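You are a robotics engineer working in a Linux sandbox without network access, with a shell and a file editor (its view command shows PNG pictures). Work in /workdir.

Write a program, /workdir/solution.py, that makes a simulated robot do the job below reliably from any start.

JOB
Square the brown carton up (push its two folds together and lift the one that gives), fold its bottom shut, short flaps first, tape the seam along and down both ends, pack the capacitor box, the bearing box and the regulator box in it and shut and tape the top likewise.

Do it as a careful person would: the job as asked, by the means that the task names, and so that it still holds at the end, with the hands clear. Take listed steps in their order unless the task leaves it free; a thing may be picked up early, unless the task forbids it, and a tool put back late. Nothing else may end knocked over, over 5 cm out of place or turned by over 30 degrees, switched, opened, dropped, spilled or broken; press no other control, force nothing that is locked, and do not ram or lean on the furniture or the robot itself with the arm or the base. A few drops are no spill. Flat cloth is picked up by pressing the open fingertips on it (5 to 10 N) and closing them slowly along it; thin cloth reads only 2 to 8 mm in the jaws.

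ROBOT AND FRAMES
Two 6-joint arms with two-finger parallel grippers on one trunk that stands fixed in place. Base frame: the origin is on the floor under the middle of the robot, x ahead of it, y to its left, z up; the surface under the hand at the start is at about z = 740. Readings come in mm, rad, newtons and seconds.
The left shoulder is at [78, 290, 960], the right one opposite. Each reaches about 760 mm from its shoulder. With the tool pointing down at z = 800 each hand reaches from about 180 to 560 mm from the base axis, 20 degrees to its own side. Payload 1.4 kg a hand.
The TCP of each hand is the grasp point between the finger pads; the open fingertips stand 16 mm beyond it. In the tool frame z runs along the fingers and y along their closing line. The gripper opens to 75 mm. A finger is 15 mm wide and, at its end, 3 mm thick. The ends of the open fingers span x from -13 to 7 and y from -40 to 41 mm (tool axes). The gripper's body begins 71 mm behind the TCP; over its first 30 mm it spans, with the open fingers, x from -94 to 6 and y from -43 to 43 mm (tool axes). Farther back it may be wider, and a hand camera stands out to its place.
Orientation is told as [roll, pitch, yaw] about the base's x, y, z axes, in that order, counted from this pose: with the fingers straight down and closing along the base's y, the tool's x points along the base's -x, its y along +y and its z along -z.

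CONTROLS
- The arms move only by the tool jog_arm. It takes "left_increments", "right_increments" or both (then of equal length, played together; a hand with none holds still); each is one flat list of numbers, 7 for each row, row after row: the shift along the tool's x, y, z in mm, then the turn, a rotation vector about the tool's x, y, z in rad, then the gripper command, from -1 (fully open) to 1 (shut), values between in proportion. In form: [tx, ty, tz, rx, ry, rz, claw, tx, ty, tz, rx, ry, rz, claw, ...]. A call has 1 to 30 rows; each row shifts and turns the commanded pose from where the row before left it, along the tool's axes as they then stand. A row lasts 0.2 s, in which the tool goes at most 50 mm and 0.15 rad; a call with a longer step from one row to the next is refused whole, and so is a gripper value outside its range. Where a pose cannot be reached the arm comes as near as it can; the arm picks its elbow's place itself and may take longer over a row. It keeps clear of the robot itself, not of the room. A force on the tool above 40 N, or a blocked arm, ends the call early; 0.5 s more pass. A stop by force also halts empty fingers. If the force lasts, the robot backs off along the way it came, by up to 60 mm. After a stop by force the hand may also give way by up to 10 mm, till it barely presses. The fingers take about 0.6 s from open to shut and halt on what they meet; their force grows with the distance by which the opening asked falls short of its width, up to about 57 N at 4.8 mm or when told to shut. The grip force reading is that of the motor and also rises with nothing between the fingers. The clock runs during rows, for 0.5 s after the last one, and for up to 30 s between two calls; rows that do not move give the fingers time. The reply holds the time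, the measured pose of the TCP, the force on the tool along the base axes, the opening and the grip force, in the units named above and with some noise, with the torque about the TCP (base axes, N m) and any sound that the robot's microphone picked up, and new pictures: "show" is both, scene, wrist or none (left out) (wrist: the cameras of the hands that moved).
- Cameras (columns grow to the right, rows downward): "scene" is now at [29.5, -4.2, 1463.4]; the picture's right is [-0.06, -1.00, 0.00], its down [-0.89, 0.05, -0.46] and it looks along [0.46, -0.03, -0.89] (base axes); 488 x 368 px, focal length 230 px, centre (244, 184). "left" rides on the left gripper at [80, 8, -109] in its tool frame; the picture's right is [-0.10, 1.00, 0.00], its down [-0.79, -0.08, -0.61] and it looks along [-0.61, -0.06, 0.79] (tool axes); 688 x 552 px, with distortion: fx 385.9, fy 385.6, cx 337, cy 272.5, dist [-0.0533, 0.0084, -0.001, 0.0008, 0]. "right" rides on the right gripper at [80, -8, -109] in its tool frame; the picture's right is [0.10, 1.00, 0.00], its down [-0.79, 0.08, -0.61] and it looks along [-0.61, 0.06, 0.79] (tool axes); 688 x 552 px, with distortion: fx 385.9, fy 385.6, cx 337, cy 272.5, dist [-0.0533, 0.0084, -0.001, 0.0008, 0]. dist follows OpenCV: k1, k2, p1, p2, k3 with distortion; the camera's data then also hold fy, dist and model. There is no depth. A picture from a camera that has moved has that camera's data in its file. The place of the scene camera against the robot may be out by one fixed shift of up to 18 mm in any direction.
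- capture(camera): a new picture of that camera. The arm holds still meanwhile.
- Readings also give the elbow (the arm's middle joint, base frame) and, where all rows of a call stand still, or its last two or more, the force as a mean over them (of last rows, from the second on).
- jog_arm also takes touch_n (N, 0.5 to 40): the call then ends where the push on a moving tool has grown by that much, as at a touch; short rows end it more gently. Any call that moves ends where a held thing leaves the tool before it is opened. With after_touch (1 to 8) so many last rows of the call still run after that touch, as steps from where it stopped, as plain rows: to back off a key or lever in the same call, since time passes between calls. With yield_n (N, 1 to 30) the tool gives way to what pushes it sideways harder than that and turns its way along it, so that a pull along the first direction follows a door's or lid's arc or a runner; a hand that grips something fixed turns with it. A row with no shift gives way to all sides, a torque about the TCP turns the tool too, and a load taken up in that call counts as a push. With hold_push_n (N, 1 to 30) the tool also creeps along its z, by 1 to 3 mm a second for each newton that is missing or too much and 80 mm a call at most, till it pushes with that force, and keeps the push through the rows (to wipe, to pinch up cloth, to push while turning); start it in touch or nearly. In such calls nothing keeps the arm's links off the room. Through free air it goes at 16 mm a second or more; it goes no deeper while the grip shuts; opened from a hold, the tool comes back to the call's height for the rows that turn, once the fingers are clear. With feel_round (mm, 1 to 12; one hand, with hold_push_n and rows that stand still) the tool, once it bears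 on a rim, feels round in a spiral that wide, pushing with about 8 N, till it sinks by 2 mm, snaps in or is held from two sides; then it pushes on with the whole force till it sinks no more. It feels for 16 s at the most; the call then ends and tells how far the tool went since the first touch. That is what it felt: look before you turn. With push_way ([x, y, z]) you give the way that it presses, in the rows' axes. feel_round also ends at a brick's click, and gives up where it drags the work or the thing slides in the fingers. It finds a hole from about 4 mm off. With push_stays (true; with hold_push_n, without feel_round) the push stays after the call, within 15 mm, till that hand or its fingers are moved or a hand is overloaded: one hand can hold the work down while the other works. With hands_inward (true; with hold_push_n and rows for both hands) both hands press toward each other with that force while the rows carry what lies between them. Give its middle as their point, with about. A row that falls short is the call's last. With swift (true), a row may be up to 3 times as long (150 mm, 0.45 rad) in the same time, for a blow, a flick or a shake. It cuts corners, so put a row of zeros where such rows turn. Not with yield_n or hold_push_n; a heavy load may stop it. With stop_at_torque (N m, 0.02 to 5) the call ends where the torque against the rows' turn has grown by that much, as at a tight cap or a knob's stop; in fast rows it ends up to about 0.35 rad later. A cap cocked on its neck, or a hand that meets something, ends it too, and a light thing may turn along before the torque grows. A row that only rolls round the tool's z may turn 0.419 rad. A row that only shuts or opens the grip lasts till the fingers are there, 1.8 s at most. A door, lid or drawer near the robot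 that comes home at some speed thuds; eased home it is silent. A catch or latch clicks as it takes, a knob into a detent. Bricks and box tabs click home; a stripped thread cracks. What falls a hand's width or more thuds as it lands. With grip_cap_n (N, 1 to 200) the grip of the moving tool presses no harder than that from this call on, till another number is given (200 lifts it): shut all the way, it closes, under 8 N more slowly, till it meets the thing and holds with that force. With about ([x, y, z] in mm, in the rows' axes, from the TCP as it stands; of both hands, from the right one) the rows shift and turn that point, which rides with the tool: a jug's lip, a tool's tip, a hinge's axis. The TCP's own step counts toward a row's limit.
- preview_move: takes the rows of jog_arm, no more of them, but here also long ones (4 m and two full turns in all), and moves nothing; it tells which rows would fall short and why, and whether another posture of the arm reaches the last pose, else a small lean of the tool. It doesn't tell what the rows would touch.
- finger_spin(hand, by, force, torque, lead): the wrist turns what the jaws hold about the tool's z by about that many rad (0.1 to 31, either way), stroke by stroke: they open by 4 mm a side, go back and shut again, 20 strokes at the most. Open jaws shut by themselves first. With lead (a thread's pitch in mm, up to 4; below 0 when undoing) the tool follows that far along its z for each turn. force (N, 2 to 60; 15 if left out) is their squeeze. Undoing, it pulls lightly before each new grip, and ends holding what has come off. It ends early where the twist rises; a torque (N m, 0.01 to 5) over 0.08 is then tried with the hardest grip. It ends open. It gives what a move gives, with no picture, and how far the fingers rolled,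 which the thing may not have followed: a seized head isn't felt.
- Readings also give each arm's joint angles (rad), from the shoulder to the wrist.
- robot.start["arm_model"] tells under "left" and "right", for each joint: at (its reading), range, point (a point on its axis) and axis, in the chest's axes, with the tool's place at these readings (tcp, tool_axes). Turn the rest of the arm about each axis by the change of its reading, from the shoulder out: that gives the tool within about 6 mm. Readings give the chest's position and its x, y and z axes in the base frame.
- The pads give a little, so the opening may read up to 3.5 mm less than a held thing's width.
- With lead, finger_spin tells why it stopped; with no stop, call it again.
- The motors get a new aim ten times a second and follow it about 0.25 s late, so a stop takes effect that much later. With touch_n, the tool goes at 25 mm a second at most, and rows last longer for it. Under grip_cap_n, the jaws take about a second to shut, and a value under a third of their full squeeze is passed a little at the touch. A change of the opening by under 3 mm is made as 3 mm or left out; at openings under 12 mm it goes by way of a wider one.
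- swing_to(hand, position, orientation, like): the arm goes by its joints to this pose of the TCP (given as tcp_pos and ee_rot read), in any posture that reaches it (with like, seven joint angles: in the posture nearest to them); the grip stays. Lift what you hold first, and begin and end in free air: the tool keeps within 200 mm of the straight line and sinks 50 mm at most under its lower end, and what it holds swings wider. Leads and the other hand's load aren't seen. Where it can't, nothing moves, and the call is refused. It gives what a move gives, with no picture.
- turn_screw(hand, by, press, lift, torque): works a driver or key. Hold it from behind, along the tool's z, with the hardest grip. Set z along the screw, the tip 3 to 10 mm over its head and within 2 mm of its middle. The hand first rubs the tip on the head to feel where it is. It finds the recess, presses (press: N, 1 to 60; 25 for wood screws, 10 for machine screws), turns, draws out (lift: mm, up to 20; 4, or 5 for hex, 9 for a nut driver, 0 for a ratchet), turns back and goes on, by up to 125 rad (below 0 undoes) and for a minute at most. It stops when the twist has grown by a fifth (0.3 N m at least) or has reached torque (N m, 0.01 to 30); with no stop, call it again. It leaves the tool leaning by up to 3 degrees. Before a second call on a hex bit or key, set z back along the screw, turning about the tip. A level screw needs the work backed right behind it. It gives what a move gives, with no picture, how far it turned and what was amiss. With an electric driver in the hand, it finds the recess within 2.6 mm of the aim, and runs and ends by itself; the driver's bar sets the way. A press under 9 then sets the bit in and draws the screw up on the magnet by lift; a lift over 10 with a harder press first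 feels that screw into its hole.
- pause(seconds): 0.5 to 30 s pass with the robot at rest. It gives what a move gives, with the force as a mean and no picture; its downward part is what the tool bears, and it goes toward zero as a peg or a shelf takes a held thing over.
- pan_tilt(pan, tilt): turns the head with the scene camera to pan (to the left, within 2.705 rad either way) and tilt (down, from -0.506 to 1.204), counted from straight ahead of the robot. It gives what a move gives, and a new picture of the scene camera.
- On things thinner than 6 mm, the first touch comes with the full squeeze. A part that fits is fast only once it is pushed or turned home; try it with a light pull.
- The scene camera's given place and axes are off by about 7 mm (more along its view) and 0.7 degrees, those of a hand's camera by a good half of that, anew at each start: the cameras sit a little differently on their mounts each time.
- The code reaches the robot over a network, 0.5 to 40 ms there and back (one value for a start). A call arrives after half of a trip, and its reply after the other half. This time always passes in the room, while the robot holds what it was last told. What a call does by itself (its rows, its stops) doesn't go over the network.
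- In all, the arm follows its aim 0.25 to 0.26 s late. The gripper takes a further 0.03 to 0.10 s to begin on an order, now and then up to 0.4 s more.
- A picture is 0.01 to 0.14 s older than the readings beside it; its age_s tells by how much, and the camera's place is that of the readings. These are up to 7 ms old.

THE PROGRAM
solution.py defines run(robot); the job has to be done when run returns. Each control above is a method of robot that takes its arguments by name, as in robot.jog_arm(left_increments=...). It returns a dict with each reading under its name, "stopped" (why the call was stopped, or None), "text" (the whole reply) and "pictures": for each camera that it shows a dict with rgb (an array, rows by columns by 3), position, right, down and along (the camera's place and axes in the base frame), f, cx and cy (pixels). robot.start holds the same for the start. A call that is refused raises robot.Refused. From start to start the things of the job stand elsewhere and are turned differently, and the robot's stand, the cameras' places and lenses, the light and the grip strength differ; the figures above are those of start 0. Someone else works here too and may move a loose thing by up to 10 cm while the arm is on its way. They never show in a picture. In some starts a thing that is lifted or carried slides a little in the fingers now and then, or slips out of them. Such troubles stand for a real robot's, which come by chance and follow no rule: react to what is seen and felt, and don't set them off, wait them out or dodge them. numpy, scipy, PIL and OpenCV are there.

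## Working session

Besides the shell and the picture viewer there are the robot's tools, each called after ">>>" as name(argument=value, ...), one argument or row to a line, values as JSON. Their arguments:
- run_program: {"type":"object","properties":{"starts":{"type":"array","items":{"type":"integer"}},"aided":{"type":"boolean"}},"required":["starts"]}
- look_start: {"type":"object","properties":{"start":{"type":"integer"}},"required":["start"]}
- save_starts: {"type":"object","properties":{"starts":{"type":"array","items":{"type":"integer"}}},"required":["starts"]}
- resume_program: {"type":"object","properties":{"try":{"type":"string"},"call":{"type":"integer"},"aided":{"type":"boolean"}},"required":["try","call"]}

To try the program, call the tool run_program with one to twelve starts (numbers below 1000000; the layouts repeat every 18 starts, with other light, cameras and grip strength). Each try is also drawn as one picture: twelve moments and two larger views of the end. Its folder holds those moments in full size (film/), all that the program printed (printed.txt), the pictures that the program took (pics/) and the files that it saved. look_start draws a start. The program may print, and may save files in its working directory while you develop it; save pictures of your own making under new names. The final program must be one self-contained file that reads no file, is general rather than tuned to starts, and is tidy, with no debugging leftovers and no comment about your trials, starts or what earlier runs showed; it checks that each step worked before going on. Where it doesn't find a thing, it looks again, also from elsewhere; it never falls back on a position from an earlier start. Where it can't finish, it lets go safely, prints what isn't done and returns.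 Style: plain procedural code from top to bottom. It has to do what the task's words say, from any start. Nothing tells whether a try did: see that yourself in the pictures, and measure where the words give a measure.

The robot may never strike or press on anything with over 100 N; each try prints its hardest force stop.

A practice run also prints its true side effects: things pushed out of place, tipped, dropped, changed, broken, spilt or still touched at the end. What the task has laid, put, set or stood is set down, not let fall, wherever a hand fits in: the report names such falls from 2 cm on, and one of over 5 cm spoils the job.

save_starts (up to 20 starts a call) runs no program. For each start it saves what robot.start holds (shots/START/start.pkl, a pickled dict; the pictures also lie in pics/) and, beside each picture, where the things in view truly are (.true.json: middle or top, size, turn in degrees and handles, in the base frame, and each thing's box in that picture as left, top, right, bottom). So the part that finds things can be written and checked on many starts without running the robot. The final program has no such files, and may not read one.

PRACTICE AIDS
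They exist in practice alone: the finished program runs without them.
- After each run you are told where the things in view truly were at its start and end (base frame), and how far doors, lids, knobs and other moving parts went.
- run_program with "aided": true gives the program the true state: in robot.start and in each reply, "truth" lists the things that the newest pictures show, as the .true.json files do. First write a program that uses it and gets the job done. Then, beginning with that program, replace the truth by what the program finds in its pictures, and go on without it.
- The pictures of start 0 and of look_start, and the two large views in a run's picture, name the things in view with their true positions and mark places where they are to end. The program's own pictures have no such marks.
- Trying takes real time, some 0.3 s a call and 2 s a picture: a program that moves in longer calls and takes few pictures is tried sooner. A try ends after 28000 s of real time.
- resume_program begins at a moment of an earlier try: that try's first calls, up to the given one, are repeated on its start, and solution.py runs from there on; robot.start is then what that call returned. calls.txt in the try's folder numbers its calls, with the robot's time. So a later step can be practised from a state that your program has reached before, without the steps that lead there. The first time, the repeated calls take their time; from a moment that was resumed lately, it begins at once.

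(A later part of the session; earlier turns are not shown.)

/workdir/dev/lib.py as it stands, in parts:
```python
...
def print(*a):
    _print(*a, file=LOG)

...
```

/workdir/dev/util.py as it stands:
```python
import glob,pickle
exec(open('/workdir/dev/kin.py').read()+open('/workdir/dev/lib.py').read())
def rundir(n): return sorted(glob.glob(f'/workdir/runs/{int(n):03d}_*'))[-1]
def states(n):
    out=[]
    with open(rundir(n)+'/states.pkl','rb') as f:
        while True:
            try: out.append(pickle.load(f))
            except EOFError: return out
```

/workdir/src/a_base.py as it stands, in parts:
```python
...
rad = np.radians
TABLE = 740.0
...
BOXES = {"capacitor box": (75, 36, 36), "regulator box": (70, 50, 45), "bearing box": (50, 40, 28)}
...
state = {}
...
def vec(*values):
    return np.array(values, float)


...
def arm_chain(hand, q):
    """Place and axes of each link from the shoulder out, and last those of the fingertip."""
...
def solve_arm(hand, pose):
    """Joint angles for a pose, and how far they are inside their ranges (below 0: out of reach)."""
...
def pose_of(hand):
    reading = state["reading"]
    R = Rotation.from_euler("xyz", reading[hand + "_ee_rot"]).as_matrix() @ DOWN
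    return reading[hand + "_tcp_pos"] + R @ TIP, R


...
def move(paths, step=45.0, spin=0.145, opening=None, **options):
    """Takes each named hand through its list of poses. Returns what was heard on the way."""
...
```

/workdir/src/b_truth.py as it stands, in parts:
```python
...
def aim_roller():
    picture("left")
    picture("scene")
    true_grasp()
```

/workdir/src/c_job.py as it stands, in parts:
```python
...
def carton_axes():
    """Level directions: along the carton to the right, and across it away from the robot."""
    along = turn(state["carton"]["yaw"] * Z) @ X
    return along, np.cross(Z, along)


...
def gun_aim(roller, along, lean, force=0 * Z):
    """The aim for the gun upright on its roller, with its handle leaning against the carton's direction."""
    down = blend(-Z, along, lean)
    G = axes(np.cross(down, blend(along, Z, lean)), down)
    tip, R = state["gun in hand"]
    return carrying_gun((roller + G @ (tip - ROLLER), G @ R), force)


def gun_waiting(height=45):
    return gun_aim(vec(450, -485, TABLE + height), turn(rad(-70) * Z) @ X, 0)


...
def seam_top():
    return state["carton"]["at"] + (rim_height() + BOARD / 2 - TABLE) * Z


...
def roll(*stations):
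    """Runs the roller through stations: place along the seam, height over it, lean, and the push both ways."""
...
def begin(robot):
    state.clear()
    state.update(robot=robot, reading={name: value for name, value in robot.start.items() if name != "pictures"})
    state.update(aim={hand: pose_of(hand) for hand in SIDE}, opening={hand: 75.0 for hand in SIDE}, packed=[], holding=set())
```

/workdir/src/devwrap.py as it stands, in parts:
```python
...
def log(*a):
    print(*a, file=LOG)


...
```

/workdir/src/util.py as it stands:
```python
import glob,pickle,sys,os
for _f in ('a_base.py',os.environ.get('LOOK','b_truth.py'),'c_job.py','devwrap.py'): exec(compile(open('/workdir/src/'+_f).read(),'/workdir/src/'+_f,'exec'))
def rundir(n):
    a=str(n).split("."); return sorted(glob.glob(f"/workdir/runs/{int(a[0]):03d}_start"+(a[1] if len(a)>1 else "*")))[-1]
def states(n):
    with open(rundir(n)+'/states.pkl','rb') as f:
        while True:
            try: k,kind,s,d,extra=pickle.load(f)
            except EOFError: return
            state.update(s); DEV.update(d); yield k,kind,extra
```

>>> resume_program(
  try="063_start0",
  call=237,
  aided=true,
)

```text
start 0: the program ran to its end; ended at 611 s after 150 calls; force stops 0; side effects: spares front top is still touched; pk gun is still touched; picture: runs/069_start0/film.png
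truly, at the start (base frame, mm): brown carton middle [332.0, -89.0, 742.0], turned -85.0 degrees; capacitor box middle [369.0, 84.0, 758.0], turned -72.0 degrees; brown carton inside top [288.0, -93.0, 818.0], turned -85.0 degrees; bearing box middle [536.0, 183.0, 754.0], turned 44.0 degrees; regulator box middle [416.0, 187.0, 762.0], turned 102.0 degrees; brown carton left wall middle [329.0, -54.0, 748.0], turned to 2.0 degrees (shut 90.0, open 0.0); brown carton left bottom flap middle [245.0, -62.0, 748.0], turned to 0.0 degrees (shut 90.0, open 0.0); brown carton front bottom flap middle [244.0, -97.0, 742.0], turned to 0.0 degrees (shut 90.0, open 0.0); brown carton back wall middle [346.0, -238.0, 751.0], turned to 178.0 degrees (shut 90.0, open 0.0); brown carton left top flap middle [414.0, -46.0, 748.0], turned to 0.0 degrees (shut 90.0, open 0.0); brown carton back bottom flap middle [257.0, -246.0, 751.0], turned to 0.0 degrees (shut 90.0, open 0.0); brown carton front top flap middle [421.0, -81.0, 742.0], turned to 0.0 degrees (shut 90.0, open 0.0); brown carton back top flap middle [434.0, -230.0, 751.0], turned to 0.0 degrees (shut 90.0, open 0.0); red tape gun middle [426.0, -434.0, 769.0], turned 14.0 degrees; carton leaflet middle [723.0, -225.0, 873.0], turned -96.0 degrees
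truly, at the end (base frame, mm): brown carton middle [457.0, -174.0, 792.0], turned -80.0 degrees; capacitor box middle [427.0, -171.0, 764.0], turned -76.0 degrees; regulator box middle [380.0, -189.0, 768.0], turned 104.0 degrees; brown carton left top flap middle [371.0, -118.0, 836.0], turned to 94.8 degrees (shut 90.0, open 0.0); brown carton left wall middle [362.0, -81.0, 792.0], turned to 87.5 degrees (shut 90.0, open 0.0); red tape gun middle [468.0, -544.0, 931.0], turned 20.0 degrees; brown carton front top flap middle [421.0, -180.0, 854.0], turned to 73.5 degrees (shut 90.0, open 0.0); brown carton back top flap middle [308.0, -207.0, 881.0], turned to 0.9 degrees (shut 90.0, open 0.0); brown carton back wall middle [307.0, -207.0, 792.0], turned to 92.5 degrees (shut 90.0, open 0.0); brown carton right top flap middle [394.0, -264.0, 835.0], turned to 95.8 degrees (shut 90.0, open 0.0); brown carton right bottom flap middle [394.0, -263.0, 746.0], turned to 90.1 degrees (shut 90.0, open 0.0); brown carton right wall middle [402.0, -301.0, 792.0], turned to 87.5 degrees (shut 90.0, open 0.0); carton leaflet middle [723.0, -225.0, 873.0], turned -96.0 degrees
truly, parts that move: brown carton left wall turns from 90 (shut) to 0 (open) degrees: 2 at the start, 2 to 87.5 on the way, 87.5 at the end; brown carton left bottom flap turns from 90 (shut) to 0 (open) degrees: 0 at the start, 0 to 94.8 on the way, 89.8 at the end; brown carton front bottom flap turns from 90 (shut) to 0 (open) degrees: 0 at the start, 0 to 90.3 on the way, 90.1 at the end; brown carton back wall turns from 90 (shut) to 0 (open) degrees: 178 at the start, 92.5 to 178 on the way, 92.5 at the end; brown carton left top flap turns from 90 (shut) to 0 (open) degrees: 0 at the start,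 0 to 172 on the way, 94.8 at the end; brown carton back bottom flap turns from 90 (shut) to 0 (open) degrees: 0 at the start, 0 to 90.4 on the way, 90.1 at the end; brown carton front top flap turns from 90 (shut) to 0 (open) degrees: 0 at the start, -7.5 to 73.5 on the way, 73.5 at the end; brown carton back top flap turns from 90 (shut) to 0 (open) degrees: 0 at the start, -2.1 to 2.9 on the way, 0.9 at the end
```

```bash
cd /workdir/src; ../l | grep -v " F " | cut -c1-220
```

```text
#### 069_start0
  237 == pack_capacitor t=408 real=0 | w=88  [352. -13. 792.] yaw -76
  250 down [1.4 0.  4.1] | w=88  [353. -13. 792.] yaw -76 cap [ -7. -26. -14.] 4/1
  257 spread | w=88  [354. -12. 792.] yaw -75 cap [ -6. -28. -45.] 2/3
  262 == pack_bearing t=439 real=25 | w=88  [354. -12. 792.] yaw -75 cap [ -6. -28. -45.] 2/3
  ## 269 ['stopped in row 2 (left hand): the held thing left the tool; the commanded pose is now the measured one']
  271 !! pack_bearing what was held slipped out of the fingers | w=88  [354. -12. 792.] yaw -75 cap [ -6. -28. -45.] 2/3
  293 down [ 2.8 -6.7  5.1] | w=88  [354. -13. 792.] yaw -75 cap [ -6. -28. -44.] 3/3 bea [ -2. -31.  13.] 4/2
  300 spread | w=88  [359. -11. 792.] yaw -77 cap [ -7. -28. -57.] 0/3 bea [  0. -34.  48.] 4/0
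  305 == pack_regulator t=492 real=62 | w=88  [359. -11. 792.] yaw -77 cap [ -7. -28. -57.] 0/3 bea [  0. -34.  48.] 4/0
  318 down [ 1.6 -2.6  7.4] | w=88  [359. -11. 792.] yaw -77 cap [ -7. -28. -57.] 0/3 reg [ -3. -22.   0.] 4/1 bea [  0. -34.  48.] 4/0
  324 == fold_left_flap t=514 real=81 | w=87  [359. -11. 792.] yaw -77 cap [ -7. -28. -57.] 0/3 reg [ -3. -24.   0.] 4/3 bea [  0. -34.  48.] 4/0
  347 == fold_right_flap t=548 real=123 | w=87 tl=95 [376. -19. 792.] yaw -91 cap [ -7. -28. -57.] -0/3 reg [ -3. -24.   1.] 5/3 bea [  1. -34.  49.] 5/0
  371 == take_gun t=581 real=170 | w=88 tl=95 tr=96 [374. -15. 792.] yaw -88
  grasp [-36.  -18.9 -33.1] [ 1.2 -6.7  0.9]
  381 == crease_far_flap t=598 real=185 | w=88 tl=95 tr=96 [374. -15. 792.] yaw -88
  ## 387 ["left hand out of reach, approached as far as the arm can: row 25 (row 25: the arm would meet the robot's body; short by 4.0 mm and 0.07 rad)"]
  387 !! crease_far_flap a move was stopped (out of reach) | w=88 tf=74 tl=95 tr=96 [ 382. -191.  792.] yaw -80
require:273 < move:219 < crease_long_flap:637 < crease_far_flap:649 < attempt:960 RuntimeError('a move was stopped (out of reach)')
  387 failed | w=88 tf=74 tl=95 tr=96 [ 382. -191.  792.] yaw -80
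```

```bash
cd /workdir/src; cat > /tmp/g.py <<'E'
exec(open('/workdir/src/util.py').read())
for run,K,h in (('69',387,'left'),('63.0',362,'left'),('63.0',72,'right'),('63.0',226,'left'),('63.0',230,'right')):
  for k,kind,e in states(run):
    if k==K and kind=='jog_arm':
        q=solve_arm(h,pose_of(h))[0]; c=arm_chain(h,q); print(run,K,q.round(1),*[p.round() for p,R in c[2:5]],'motor',(c[4][0]+60*c[3][1][:,2]).round(),'tip',c[-1][0].round(),'cam',(c[-1][0]+c[-1][1]@(86,0,-133)).round())
E
python3 /tmp/g.py
```

```text
69 387 [ 0.9  0.8  2.4 -1.6  1.4 -1.3] [ 185.  135. 1147.] [209. 103. 898.] [253.  44. 891.] motor [257.  40. 951.] tip [379. -93. 864.] cam [386.  65. 855.]
63.0 362 [ 1.1  0.7  2.2 -1.4  1.9 -1. ] [ 141.  126. 1161.] [190.  19. 938.] [222. -48. 942.] motor [ 220.  -45. 1002.] tip [ 378. -150.  928.] cam [336.  -7. 875.]
63.0 72 [ 1.2  0.5  2.7 -1.2  2.8 -1.2] [ 106. -164. 1193.] [ 119. -125.  944.] [141. -61. 913.] motor [149. -38. 968.] tip [ 321. -104.  886.] cam [ 190. -191.  905.]
63.0 226 [ 0.2  0.8  1.6  0.7  0.4 -1.1] [ 266.  260. 1144.] [469. 221. 999.] [473. 220. 925.] motor [532. 209. 929.] tip [431.  72. 818.] cam [423. 229. 796.]
63.0 230 [ 1.2  0.5  2.6 -1.1  2.7 -1.2] [ 110. -162. 1192.] [135. -93. 950.] [158. -29. 921.] motor [167.  -7. 976.] tip [339. -70. 894.] cam [ 210. -158.  915.]
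```

```bash
cd /workdir/src; ./sub c_job.py <<'E'
    carton.update(at=TAPE_PLACE + (side > 0) * vec(-20, 75, 0), yaw=TAPE_YAW - (side > 0) * rad(23))
===>
    carton.update(FAR_CREASE_SITE if side > 0 else TAPE_SITE)
E
./sub a_base.py <<'E'
TAPE_PLACE, TAPE_YAW = np.array([404.0, -260.0, TABLE]), rad(-55)
===>
FAR_CREASE_SITE = {"at": np.array([420, -190, TABLE]), "yaw": rad(-83)}
TAPE_SITE = {"at": np.array([404, -260, TABLE]), "yaw": rad(-55)}
E
START=0 ./mk 8 069.0 381 2>&1 | tail
```

```text
leave_tape/upr {'guncarton': (13, 445, 'right')}
dry end 461 calls 122 s 
```

>>> resume_program(
  try="069_start0",
  call=381,
  aided=true,
)

```text
start 0: the program ran to its end; ended at 731 s after 72 calls; force stops 0; side effects: pk bearings was dropped, not set down; picture: runs/070_start0/film.png
truly, at the start (base frame, mm): brown carton middle [332.0, -89.0, 742.0], turned -85.0 degrees; capacitor box middle [369.0, 84.0, 758.0], turned -72.0 degrees; brown carton inside top [288.0, -93.0, 818.0], turned -85.0 degrees; bearing box middle [536.0, 183.0, 754.0], turned 44.0 degrees; regulator box middle [416.0, 187.0, 762.0], turned 102.0 degrees; brown carton left wall middle [329.0, -54.0, 748.0], turned to 2.0 degrees (shut 90.0, open 0.0); brown carton left bottom flap middle [245.0, -62.0, 748.0], turned to 0.0 degrees (shut 90.0, open 0.0); brown carton front bottom flap middle [244.0, -97.0, 742.0], turned to 0.0 degrees (shut 90.0, open 0.0); brown carton back wall middle [346.0, -238.0, 751.0], turned to 178.0 degrees (shut 90.0, open 0.0); brown carton left top flap middle [414.0, -46.0, 748.0], turned to 0.0 degrees (shut 90.0, open 0.0); brown carton back bottom flap middle [257.0, -246.0, 751.0], turned to 0.0 degrees (shut 90.0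, open 0.0); brown carton front top flap middle [421.0, -81.0, 742.0], turned to 0.0 degrees (shut 90.0, open 0.0); brown carton back top flap middle [434.0, -230.0, 751.0], turned to 0.0 degrees (shut 90.0, open 0.0); red tape gun middle [426.0, -434.0, 769.0], turned 14.0 degrees; carton leaflet middle [723.0, -225.0, 873.0], turned -96.0 degrees
truly, at the end (base frame, mm): brown carton middle [455.0, -191.0, 792.0], turned -60.0 degrees; bearing box middle [408.0, 333.0, 754.0], turned -41.0 degrees; regulator box middle [325.0, 278.0, 762.0], turned -175.0 degrees; brown carton back top flap middle [358.0, -254.0, 843.0], turned to 90.4 degrees (shut 90.0, open 0.0); brown carton right top flap middle [426.0, -296.0, 836.0], turned to 94.9 degrees (shut 90.0, open 0.0); brown carton back wall middle [325.0, -273.0, 792.0], turned to 92.5 degrees (shut 90.0, open 0.0); brown carton front top flap middle [422.0, -210.0, 843.0], turned to 90.4 degrees (shut 90.0, open 0.0); brown carton right wall middle [446.0, -329.0, 792.0], turned to 87.5 degrees (shut 90.0, open 0.0); brown carton left top flap middle [355.0, -167.0, 836.0], turned to 94.4 degrees (shut 90.0, open 0.0); red tape gun middle [439.0, -462.0, 769.0], turned 4.0 degrees; brown carton left wall middle [334.0, -135.0, 792.0], turned to 87.5 degrees (shut 90.0, open 0.0)
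truly, parts that move: brown carton left wall turns from 90 (shut) to 0 (open) degrees: 2 at the start, 2 to 87.5 on the way, 87.5 at the end; brown carton left bottom flap turns from 90 (shut) to 0 (open) degrees: 0 at the start, 0 to 91.4 on the way, 89.8 at the end; brown carton front bottom flap turns from 90 (shut) to 0 (open) degrees: 0 at the start, 0 to 90.2 on the way, 90 at the end; brown carton back wall turns from 90 (shut) to 0 (open) degrees: 178 at the start, 92.5 to 178 on the way, 92.5 at the end; brown carton left top flap turns from 90 (shut) to 0 (open) degrees: 0 at the start, -0.3 to 172 on the way, 94.4 at the end; brown carton back bottom flap turns from 90 (shut) to 0 (open) degrees: 0 at the start, 0 to 90.1 on the way, 90.1 at the end; brown carton front top flap turns from 90 (shut) to 0 (open) degrees: 0 at the start, -3.4 to 90.4 on the way, 90.4 at the end; brown carton back top flap turns from 90 (shut) to 0 (open) degrees: 0 at the start, -2 to 90.4 on the way, 90.4 at the end
```

```bash
cd /workdir/src; ../l | grep -v " F " | cut -c1-200 | sed 's/tl=9[0-9] tr=9[0-9]//; s/w=88//'
```

```text
#### 070_start0
  381 == crease_far_flap t=598 real=0 |   [374. -15. 792.] yaw -88
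  388 rolled [ 0.4 -1.5  1.3] |  tf=81  [ 416. -190.  792.] yaw -85
  392 == crease_near_flap t=625 real=37 |  tf=43  [ 419. -190.  792.] yaw -83
  399 rolled [-1.  -0.8 -0.9] |  tb=85 tf=43  [ 416. -257.  792.] yaw -54
  403 == press_flaps t=649 real=72 |  tb=46 tf=43  [ 413. -259.  792.] yaw -53
  406 press -1.5728498432902183 |  tb=46 tf=45  [ 413. -258.  792.] yaw -53
  407 press -1.5708063930502008 |  tb=52 tf=52  [ 409. -261.  792.] yaw -51
  408 press -0.10872528240206486 |  tb=69 tf=69  [ 409. -261.  792.] yaw -51
  409 press -2.8048139868735364 |  tb=88 tf=90  [ 409. -261.  792.] yaw -51
  410 == start_tape t=657 real=84 |  tb=88 tf=90  [ 409. -261.  792.] yaw -51
  grasp [-49.2 -15.1 -15.9] [  4.5 -24.9  -0.8]
  414 roll [124 -55 -10  -5   0] heard: rip |  tb=88 tf=90  [ 409. -261.  792.] yaw -51 roller [116.   5. -51.] lean -12 true [128.   4. -60.]
  ## 415 ['heard: snap, rip']
  415 roll [124  -5  -5  -5   0] heard: snap, rip |  tb=88 tf=90  [ 409. -261.  792.] yaw -51 roller [115.   3.  -4.] lean -7 true [127.   4. -11.]
  416 roll [104.  24.  -2.  -0.   0.]  |  tb=88 tf=90  [ 409. -261.  792.] yaw -51 roller [100.  -0.  26.] lean -3 true [105.   2.  22.]
  ## 417 ['heard: rip, rip']
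  417 roll [35 12  0 -1 10] heard: rip, rip |  tb=90 tf=90  [ 409. -261.  792.] yaw -51 roller [32. -2. 14.] lean -1 true [33.  5. 12.]
  418 == hold_far_edge t=670 real=104 |  tb=90 tf=90 tl=94 [ 409. -261.  792.] yaw -51
  421 == finish_tape t=676 real=110 |  tb=90 tf=90 tl=94 [ 409. -261.  792.] yaw -51
  422 roll [-10  12   5  -1   6] heard: rip |  tb=90 tf=90 tl=94 [ 409. -261.  792.] yaw -51 roller [-13.  -0.  15.] lean 4 true [-16.   6.  12.]
  423 roll [-50.  12.  12.  -0.   5.] heard: rip |  tb=90 tf=90 tl=94 [ 409. -261.  792.] yaw -51 roller [-53.  -2.  16.] lean 11 true [-59.   5.  12.]
  424 roll [-62  14  32   0   4]  |  tb=90 tf=90 tl=94 [ 409. -261.  792.] yaw -51 roller [-59.   4.  23.] lean 32 true [-72.  10.  12.]
  425 roll [-68  19  54   0   3]  |  tb=90 tf=90 tl=94 [ 409. -261.  792.] yaw -51 roller [-62.  -0.  34.] lean 55 true [-73.  -3.  12.]
  426 roll [-76.  35.  54.   0.   4.]  |  tb=90 tf=90 tl=94 [ 409. -261.  792.] yaw -51 roller [-76.  -4.  35.] lean 54 true [-87.  -8.  13.]
  427 roll [-83.  35.  54.   0.   4.]  |  tb=90 tf=90 tl=94 [ 409. -261.  792.] yaw -51 roller [-81.  -2.  36.] lean 54 true [-92.  -6.  12.]
  428 roll [-90.  35.  54.   0.   4.] heard: rip |  tb=90 tf=90 tl=94 [ 409. -261.  792.] yaw -51 roller [-87.  -1.  36.] lean 54 true [-98.  -6.  12.]
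  429 roll [-97.  35.  54.   0.   4.]  |  tb=90 tf=90 tl=94 [ 409. -261.  792.] yaw -51 roller [-97.   1.  35.] lean 53 true [-108.   -3.   12.]
  430 roll [-104.   35.   54.    0.    4.]  |  tb=90 tf=90 tl=94 [ 409. -261.  792.] yaw -51 roller [-118.    3.   20.] lean 50 true [-132.   -3.   -6.]
  431 roll [-118.   19.   60.    0.    0.]  |  tb=90 tf=90 tl=94 [ 409. -261.  792.] yaw -51 roller [-117.    0.   24.] lean 60 true [-127.   -9.  -10.]
  432 roll [-113.   19.   60.    6.    0.] heard: rip |  tb=90 tf=90 tl=94 [ 409. -261.  792.] yaw -51 roller [-112.   -1.   27.] lean 61 true [-127.   -9.  -14.]
  433 roll [-113.    1.   60.    6.    0.] heard: rip |  tb=90 tf=90 tl=94 [ 409. -261.  792.] yaw -51 roller [-112.    2.   11.] lean 61 true [-127.   -7.  -30.]
  ## 434 ['heard: snap, rip']
  434 roll [-113.  -25.   60.    6.    0.] heard: snap, rip |  tb=90 tf=90 tl=94 [ 409. -261.  792.] yaw -51 roller [-112.    4.  -13.] lean 60 true [-127.   -4.  -53.]
  ## 435 ['heard: snap, rip, snap']
  435 roll [-113.  -31.   44.    5.    0.] heard: snap, rip, snap |  tb=90 tf=90 tl=94 [ 409. -261.  792.] yaw -51 roller [-107.    1.  -22.] lean 45 true [-129.   -6.  -49.]
  436 roll [-148.   50.   25.    0.    0.]  |  tb=90 tf=90 tl=94 [ 409. -261.  792.] yaw -51 roller [-146.   -1.   53.] lean 25 true [-171.    4.   39.]
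  436 == leave_tape t=697 real=138 |  tb=90 tf=90 tl=94 [ 409. -261.  792.] yaw -51
  440 == return_gun t=705 real=148 |  tb=90 tf=90 tl=94 [ 409. -261.  792.] yaw -51
  453 == end t=731 real=166 |  tb=90 tf=90  [ 390. -232.  792.] yaw -60
```

```bash
cd /workdir; python3 -c "
import cv2,numpy as np
a=cv2.resize(cv2.imread('runs/070_start0/c0440_scene.png')[125:250,235:365],(572,550),interpolation=cv2.INTER_CUBIC)
import glob
b=cv2.imread(sorted(glob.glob('runs/070_start0/c04*_right.png'))[-1])[:550]
cv2.imwrite('pics/s.png',np.hstack([a,b]))"
```

```text
(no output)
```

View /workdir/pics/s.png

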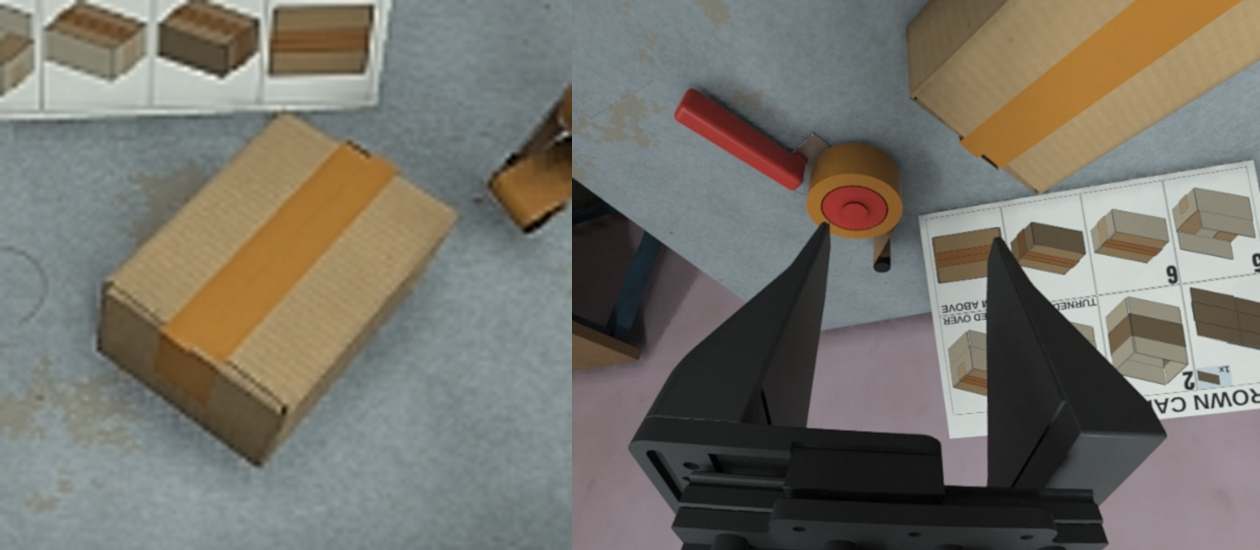

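```bash
cd /workdir/src
cat > /tmp/x.py <<'E'
def start_tape():
    (along, across), top = carton_axes(), seam_top()
    move({"right": [gun_waiting(top[2] - TABLE), gun_aim(top + 160 * along + 5 * Z, along, -8)]})
    aim_roller()
    state["steering"] = 0.0
    roll((150, -72, -10, 0, 0), (135, -72, -10, 0, 0), (124, -72, -10, -5, 0))
    for z in range(-66, -2, 6):
        roll((124, z, -10, -5, 0))
    roll((124, 5, -3, -3, 0), (118, 18, -2, -1, 0), (108, 20, -2, -0.5, 0))
    for x in range(106, 40, -6):
        roll((x, 12, -2, 0, 5))
    log("back")
    roll((90, 12, -2, 0, 5))
    roll((40, 12, -2, 0, 5))
    log("again")
    roll((40, 40, -2, 0, 0), (160, 40, -2, 0, 0), (150, -50, -10, 0, 0))
    roll((135, -50, -10, 0, 0), (124, -50, -10, -5, 0))
    roll((124, -30, -10, -5, 0))
    roll((124, -5, -5, -5, 0))
    roll((124, 5, -3, -3, 0), (118, 18, -2, -1, 0), (104, 24, -2, -0.5, 0))
    roll((102, 12, -2, 0, 5))
    roll((50, 12, 0, -1, 7))
STEPS = tuple(globals()[f.__name__] for f in STEPS)
E
START=0 EXTRA=/tmp/x.py ./mk 1 066.0 189 2>&1 | tail -1
```

```text
dry end 225 calls 42 s 
```

>>> resume_program(
  try="066_start0",
  call=189,
  aided=true,
)

```text
start 0: the program ran to its end; ended at 351 s after 36 calls; force stops 0; side effects: spares back bottom is still touched; pk gun is still touched; picture: runs/071_start0/film.png
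truly, at the start (base frame, mm): brown carton middle [332.0, -89.0, 742.0], turned -85.0 degrees; capacitor box middle [369.0, 84.0, 758.0], turned -72.0 degrees; brown carton inside top [288.0, -93.0, 818.0], turned -85.0 degrees; bearing box middle [536.0, 183.0, 754.0], turned 44.0 degrees; regulator box middle [416.0, 187.0, 762.0], turned 102.0 degrees; brown carton left wall middle [329.0, -54.0, 748.0], turned to 2.0 degrees (shut 90.0, open 0.0); brown carton left bottom flap middle [245.0, -62.0, 748.0], turned to 0.0 degrees (shut 90.0, open 0.0); brown carton front bottom flap middle [244.0, -97.0, 742.0], turned to 0.0 degrees (shut 90.0, open 0.0); brown carton back wall middle [346.0, -238.0, 751.0], turned to 178.0 degrees (shut 90.0, open 0.0); brown carton left top flap middle [414.0, -46.0, 748.0], turned to 0.0 degrees (shut 90.0, open 0.0); brown carton back bottom flap middle [257.0, -246.0, 751.0], turned to 0.0 degrees (shut 90.0, open 0.0); brown carton front top flap middle [421.0, -81.0, 742.0], turned to 0.0 degrees (shut 90.0, open 0.0); brown carton back top flap middle [434.0, -230.0, 751.0], turned to 0.0 degrees (shut 90.0, open 0.0); red tape gun middle [426.0, -434.0, 769.0], turned 14.0 degrees; carton leaflet middle [723.0, -225.0, 873.0], turned -96.0 degrees
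truly, at the end (base frame, mm): brown carton middle [346.0, -305.0, 866.0], turned -53.0 degrees; brown carton inside top [407.0, -259.0, 911.0], turned -53.0 degrees; brown carton left bottom flap middle [363.0, -204.0, 910.0], turned to 94.8 degrees (shut 90.0, open 0.0); brown carton front bottom flap middle [376.0, -282.0, 917.0], turned to 90.4 degrees (shut 90.0, open 0.0); brown carton back bottom flap middle [441.0, -241.0, 917.0], turned to 90.4 degrees (shut 90.0, open 0.0); red tape gun middle [468.0, -336.0, 1070.0], turned 126.0 degrees; brown carton left wall middle [341.0, -172.0, 866.0], turned to 87.4 degrees (shut 90.0, open 0.0); brown carton back wall middle [472.0, -218.0, 866.0], turned to 92.6 degrees (shut 90.0, open 0.0); brown carton right bottom flap middle [454.0, -320.0, 911.0], turned to 93.5 degrees (shut 90.0, open 0.0); brown carton left top flap middle [341.0, -173.0, 782.0], turned to 0.3 degrees (shut 90.0, open 0.0); brown carton right wall middle [476.0, -351.0, 866.0], turned to 87.4 degrees (shut 90.0, open 0.0); brown carton front top flap middle [346.0, -305.0, 778.0], turned to 0.3 degrees (shut 90.0, open 0.0); carton leaflet middle [723.0, -225.0, 873.0], turned -96.0 degrees
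truly, parts that move: brown carton left wall turns from 90 (shut) to 0 (open) degrees: 2 at the start, 2 to 87.4 on the way, 87.4 at the end; brown carton left bottom flap turns from 90 (shut) to 0 (open) degrees: 0 at the start, 0 to 94.8 on the way, 94.8 at the end; brown carton front bottom flap turns from 90 (shut) to 0 (open) degrees: 0 at the start, 0 to 90.4 on the way, 90.4 at the end; brown carton back wall turns from 90 (shut) to 0 (open) degrees: 178 at the start, 92.6 to 178 on the way, 92.6 at the end; brown carton left top flap turns from 90 (shut) to 0 (open) degrees: 0 at the start, 0 to 0.3 on the way, 0.3 at the end; brown carton back bottom flap turns from 90 (shut) to 0 (open) degrees: 0 at the start, 0 to 90.4 on the way, 90.4 at the end; brown carton front top flap turns from 90 (shut) to 0 (open) degrees: 0 at the start, 0 to 0.6 on the way, 0.3 at the end; brown carton back top flap turns from 90 (shut) to 0 (open) degrees: 0 at the start, 0 to 0 on the way, 0 at the end
```

```bash
cd /workdir/src; ../l | grep -v "##" | sed 's/|.*true//' | cut -c1-100
```

```text
  189 == start_tape t=309 real=0 | w=87 bb=90 bf=87 bl=95 br=94 tb=2 [ 408. -262.  866.] yaw -53
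  grasp [-40.  -16.4 -27.3] [ 1.1 -6.2  0.1]
  193 roll [124 -72 -10  -5   0]   [126.  -0. -71.]
  194 roll [124 -66 -10  -5   0]   [126.  -0. -71.]
  195 roll [124 -60 -10  -5   0]   [126.  -0. -64.]
  196 roll [124 -54 -10  -5   0]   [126.  -0. -58.]
  197 roll [124 -48 -10  -5   0]   [128.  -0. -53.]
  198 roll [124 -42 -10  -5   0] heard: rip  [126.  -2. -45.]
  199 roll [124 -36 -10  -5   0]   [127.  -1. -37.]
  200 roll [124 -30 -10  -5   0]   [127.  -1. -31.]
  201 roll [124 -24 -10  -5   0] heard: rip  [126.  -1. -19.]
  202 roll [124 -18 -10  -5   0]   [126.  -1. -14.]
  203 roll [124 -12 -10  -5   0]   [126.  -0.  -8.]
  204 roll [124  -6 -10  -5   0]   [126.  -3.  -2.]
  205 roll [108.  20.  -2.  -0.   0.]   [101.   2.  25.]
  206 roll [106  12  -2   0   5] heard: rip  [105.   0.  11.]
  207 roll [100  12  -2   0   5]   [103.  -1.  12.]
  208 roll [94 12 -2  0  5]   [103.   0.  12.]
  209 roll [88 12 -2  0  5]   [97.  1. 12.]
  210 roll [82 12 -2  0  5] heard: rip  [88.  2. 13.]
  211 roll [76 12 -2  0  5]   [83.  2. 12.]
  212 roll [70 12 -2  0  5]   [76.  2. 12.]
  213 roll [64 12 -2  0  5]   [71.  2. 12.]
  214 roll [58 12 -2  0  5] heard: rip  [66.  3. 12.]
  215 roll [52 12 -2  0  5]   [59.  3. 12.]
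  216 roll [46 12 -2  0  5]   [53.  3. 12.]
back
  217 roll [90 12 -2  0  5] heard: rip  [78.  5. 12.]
  218 roll [40 12 -2  0  5] heard: rip  [48.  4. 12.]
again
  219 roll [150 -50 -10   0   0] heard: snap  [152.   5. -40.]
  220 roll [124 -50 -10  -5   0] heard: rip  [128.  -1. -50.]
  221 roll [124 -30 -10  -5   0] heard: rip  [126.  -0. -33.]
  222 roll [124  -5  -5  -5   0] heard: rip  [127.  -2.  -5.]
  223 roll [104.  24.  -2.  -0.   0.] heard: rip  [102.   3.  27.]
  224 roll [102  12  -2   0   5]   [98. -4. 12.]
  225 roll [50 12  0 -1  7] heard: rip  [40.  3. 12.]
  225 == hold_far_edge t=351 real=55 | w=87 bb=90 bf=90 bl=95 br=94 [ 409. -262.  866.] yaw -53
```

```bash
cd /workdir
ls shots | tr '\n' ' '; python3 - <<'E'
import cv2,numpy as np,glob
fs=sorted(glob.glob('/workdir/shots/*/pics/000_scene.png'),key=lambda f:int(f.split('/')[3]))[:20]
ims=[cv2.resize(cv2.imread(f)[10:290,40:480],(330,210),interpolation=cv2.INTER_AREA) for f in fs]
ims+=[ims[0]*0]*(20-len(ims))
cv2.imwrite('/workdir/pics/s.png',np.vstack([np.hstack(ims[i:i+5]) for i in range(0,20,5)]))
E
cat shots/0/pics/000_left.json | head -c 700
```

```text
0 1 10 11 12 13 14 15 16 17 2 3 4 5 6 7 8 9 {"position": [218.5, 156.3, 1132.0], "right": [0.1029, 0.9947, 0.0013], "down": [0.7845, -0.082, 0.6147], "along": [0.6116, -0.0622, -0.7888], "f": 385.9, "cx": 337.0, "cy": 272.5, "fy": 385.6, "dist": [-0.0533, 0.0084, -0.001, 0.0008, 0], "model": "radial", "age_s": 0.026}
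```

View /workdir/pics/s.png

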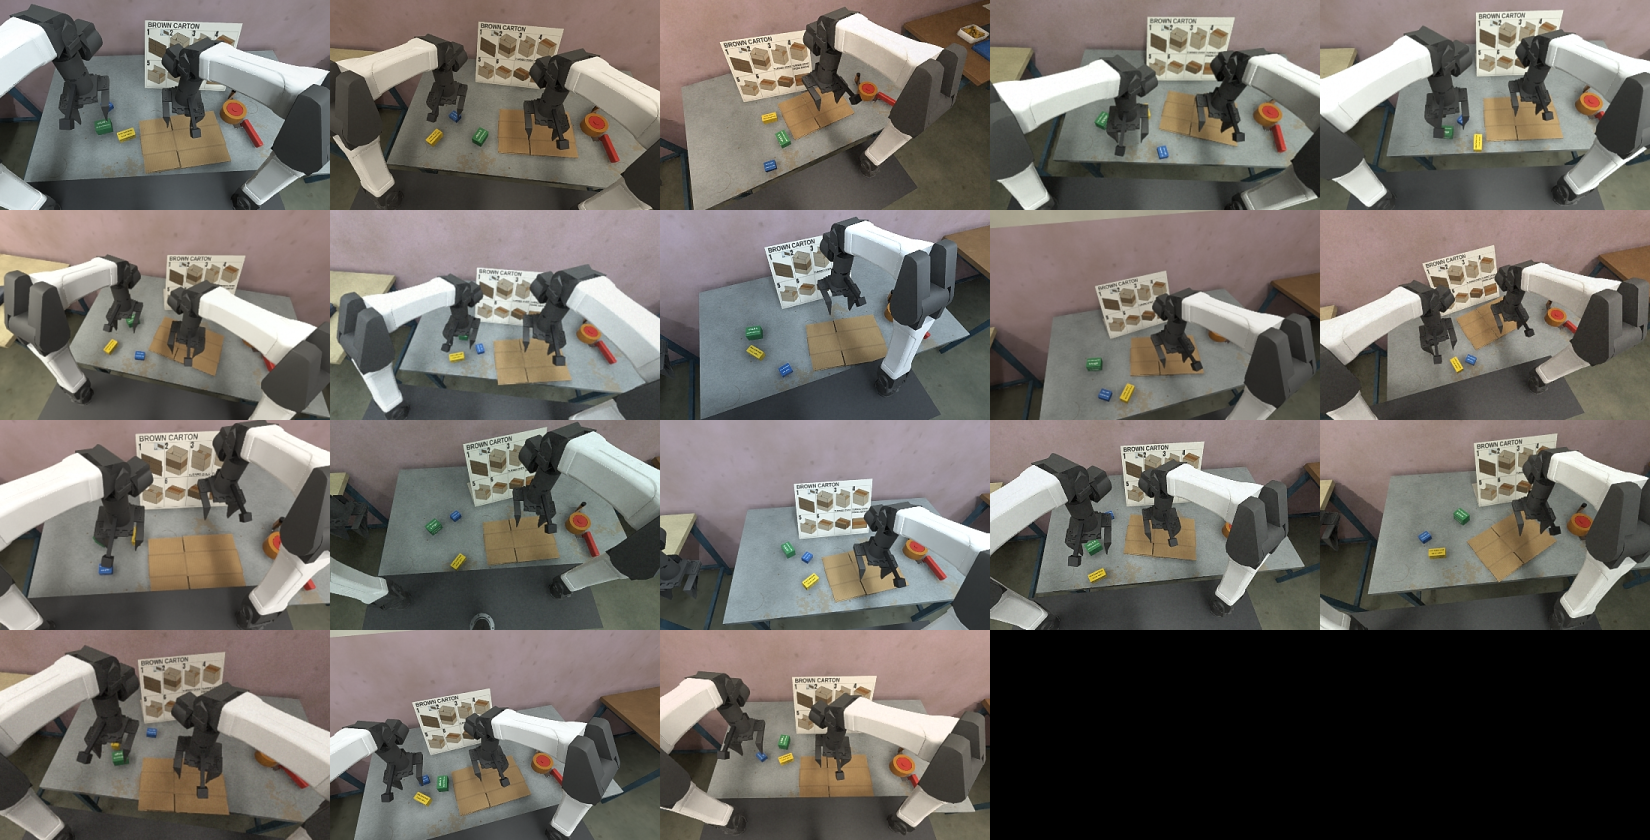

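```bash
cd /workdir; cat > /tmp/col.py <<'E'
exec(open('/workdir/src/util.py').read())
import json
out={}
for k in range(18):
    st=pickle.load(open(f'/workdir/shots/{k}/start.pkl','rb')); row=[]
    for cam in('scene','left','right'):
        P=st['pictures'][cam]; im=cv2.GaussianBlur(P['rgb'].astype(np.float32),(0,0),.7); A=np.array([P['right'],P['down'],P['along']])
        g=np.array([(x,y,740) for x in range(280,640,10) for y in range(-620,320,10)]); c=(g-P['position'])@A.T; uv=(c[:,:2]/c[:,2:]*P['f']+(P['cx'],P['cy'])).astype(int)
        ok=(c[:,2]>0)&(uv>=0).all(1)&(uv<im.shape[1::-1]).all(1); s=im[uv[ok,1],uv[ok,0]]
        s=s[(s.min(1)>.72*s.max(1))&(s.mean(1)>75)&(s.mean(1)<200)]; w=np.median(s,0); row+=[cam[0],w.round()]
        im=im/w
        for t in json.load(open(f'/workdir/shots/{k}/pics/000_{cam}.true.json'))['things']:
            n=t['name']
            if n in BOXES or n in('brown carton back wall','red tape gun'):
                b=np.array(t['box'] if 'box' in t else t['bbox']).astype(int).clip(0); s=im[b[1]:b[3],b[0]:b[2]].reshape(-1,3)
                if len(s)<50: continue
                h=cv2.cvtColor(s[None],cv2.COLOR_RGB2HSV)[0]; h[:,0]=(h[:,0]+60)%360-60; h=h[(h[:,1]>.3)&(h[:,2]>.3)]
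                parts={n:h} if n!='red tape gun' else {'red':h[(h[:,0]<14)&(h[:,1]>.5)],'roll':h[(h[:,0]>14)&(h[:,0]<60)&(h[:,1]>.6)]}
                for n,h in parts.items():
                    if len(h)>60: out.setdefault(n+'/'+cam[0].replace('r','l'),[]).append(np.median(h,0)*(1,100,100))
    if k%2==0: print(k,*row)
for n in sorted(out): print(n,len(out[n]),np.percentile(out[n],(0,15,50,85,100),axis=0).T.round().astype(int).tolist())
E
python3 /tmp/col.py
```

```text
Traceback (most recent call last):
  File "/tmp/col.py", line 15, in <module>
    b=np.array(t['box'] if 'box' in t else t['bbox']).astype(int).clip(0); s=im[b[1]:b[3],b[0]:b[2]].reshape(-1,3)
                                           ~^^^^^^^^
KeyError: 'bbox'
```

```bash
cd /workdir; python3 -c "
import json; print(json.load(open('shots/0/pics/000_scene.true.json'))['things'][1])"; sed -i "s/t\['box'\] if 'box' in t else t\['bbox'\]/[v for k,v in t.items() if 'box' in k or 'px' in k or 'pix' in k][0]/" /tmp/col.py; python3 /tmp/col.py
```

```text
{'name': 'capacitor box', 'centre': [369.0, 84.0, 758.0], 'size': [75.0, 36.0, 36.0], 'yaw': -72.0, 'tilt': 0, 'foot_top_z': [740.0, 776.0], 'box': [196, 180, 221, 201]}Traceback (most recent call last):
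  File "/tmp/col.py", line 15, in <module>
    b=np.array([v for k,v in t.items() if 'box' in k or 'px' in k or 'pix' in k][0]).astype(int).clip(0); s=im[b[1]:b[3],b[0]:b[2]].reshape(-1,3)
               ~~~~~~~~~~~~~~~~~~~~~~~~~~~~~~~~~~~~~~~~~~~~~~~~~~~~~~~~~~~~~~~~~^^^
IndexError: list index out of range
```

```bash
cd /workdir; sed -i "s/            if n in BOXES or n in('brown carton back wall','red tape gun'):/            if 'box' in t and (n in BOXES or n in('brown carton back wall','red tape gun')):/" /tmp/col.py; python3 /tmp/col.py
```

```text
0 s [124. 135. 136.] l [110. 125. 129.] r [114. 124. 126.]
2 s [145. 139. 128.] l [141. 137. 126.] r [155. 147. 131.]
4 s [147. 152. 145.] l [163. 162. 152.] r [128. 126. 116.]
6 s [151. 160. 159.] l [150. 163. 168.] r [145. 157. 160.]
8 s [122. 124. 118.] l [139. 144. 141.] r [135. 141. 132.]
10 s [140. 140. 134.] l [122. 120. 114.] r [125. 126. 119.]
12 s [145. 160. 164.] l [161. 173. 172.] r [158. 163. 159.]
14 s [129. 134. 125.] l [143. 146. 137.] r [135. 143. 135.]
16 s [130. 136. 134.] l [132. 133. 126.] r [121. 126. 123.]
bearing box/l 30 [[216, 217, 218, 219, 219], [46, 59, 61, 65, 68], [51, 96, 109, 126, 146]]
bearing box/s 16 [[216, 217, 218, 219, 219], [47, 51, 53, 56, 57], [84, 90, 106, 117, 128]]
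brown carton back wall/l 30 [[30, 31, 31, 32, 33], [40, 42, 43, 44, 45], [90, 106, 112, 119, 131]]
brown carton back wall/s 18 [[30, 30, 31, 32, 32], [39, 41, 43, 44, 44], [97, 102, 107, 113, 120]]
capacitor box/l 32 [[43, 45, 46, 48, 52], [61, 70, 72, 75, 78], [64, 88, 123, 154, 165]]
capacitor box/s 17 [[44, 46, 47, 48, 50], [52, 64, 66, 68, 70], [86, 127, 135, 146, 156]]
red/l 3 [[3, 3, 4, 4, 4], [71, 71, 72, 73, 73], [128, 130, 137, 140, 142]]
red/s 8 [[3, 3, 4, 4, 4], [68, 69, 70, 72, 75], [112, 127, 129, 135, 139]]
regulator box/l 34 [[135, 135, 137, 139, 142], [42, 45, 46, 47, 51], [49, 56, 68, 92, 101]]
regulator box/s 14 [[134, 135, 136, 137, 138], [37, 38, 40, 42, 44], [72, 84, 89, 93, 98]]
roll/l 6 [[28, 28, 29, 30, 30], [64, 66, 71, 72, 73], [63, 67, 80, 83, 85]]
roll/s 9 [[28, 28, 29, 29, 29], [66, 68, 69, 70, 72], [77, 100, 122, 129, 134]]
```

```bash
cd /workdir; python3 - <<'E'
import cv2,numpy as np,glob
def crop(f,box=None):
    im=cv2.imread(f)
    if box is None:
        h=cv2.cvtColor(im,cv2.COLOR_BGR2HSV); m=(((h[...,0]<5)|(h[...,0]>175))&(h[...,1]>150)&(h[...,2]>80)); y,x=np.nonzero(m); cx,cy=int(np.median(x)),int(np.median(y)); r=60 if im.shape[1]<600 else 220
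        im=cv2.copyMakeBorder(im,r,r,r,r,0)[cy:cy+2*r,cx:cx+2*r]
    else: im=im[box[1]:box[3],box[0]:box[2]]
    return cv2.resize(im,(480,480),interpolation=cv2.INTER_CUBIC)
ims=[crop('runs/063_start0/c0146_right.png'),crop('runs/063_start0/c0154_right.png'),crop('runs/066_start0/c0192_scene.png',(250,100,400,250)),crop('runs/068_start0/film.png',(760,600,1160,1000)),crop('runs/059_start17/film.png',(760,600,1160,1000)),crop('runs/062_start3/film.png',(760,600,1160,1000))]
cv2.imwrite('pics/s.png',np.vstack([np.hstack(ims[:3]),np.hstack(ims[3:])]))
E
```

```text
(no output)
```

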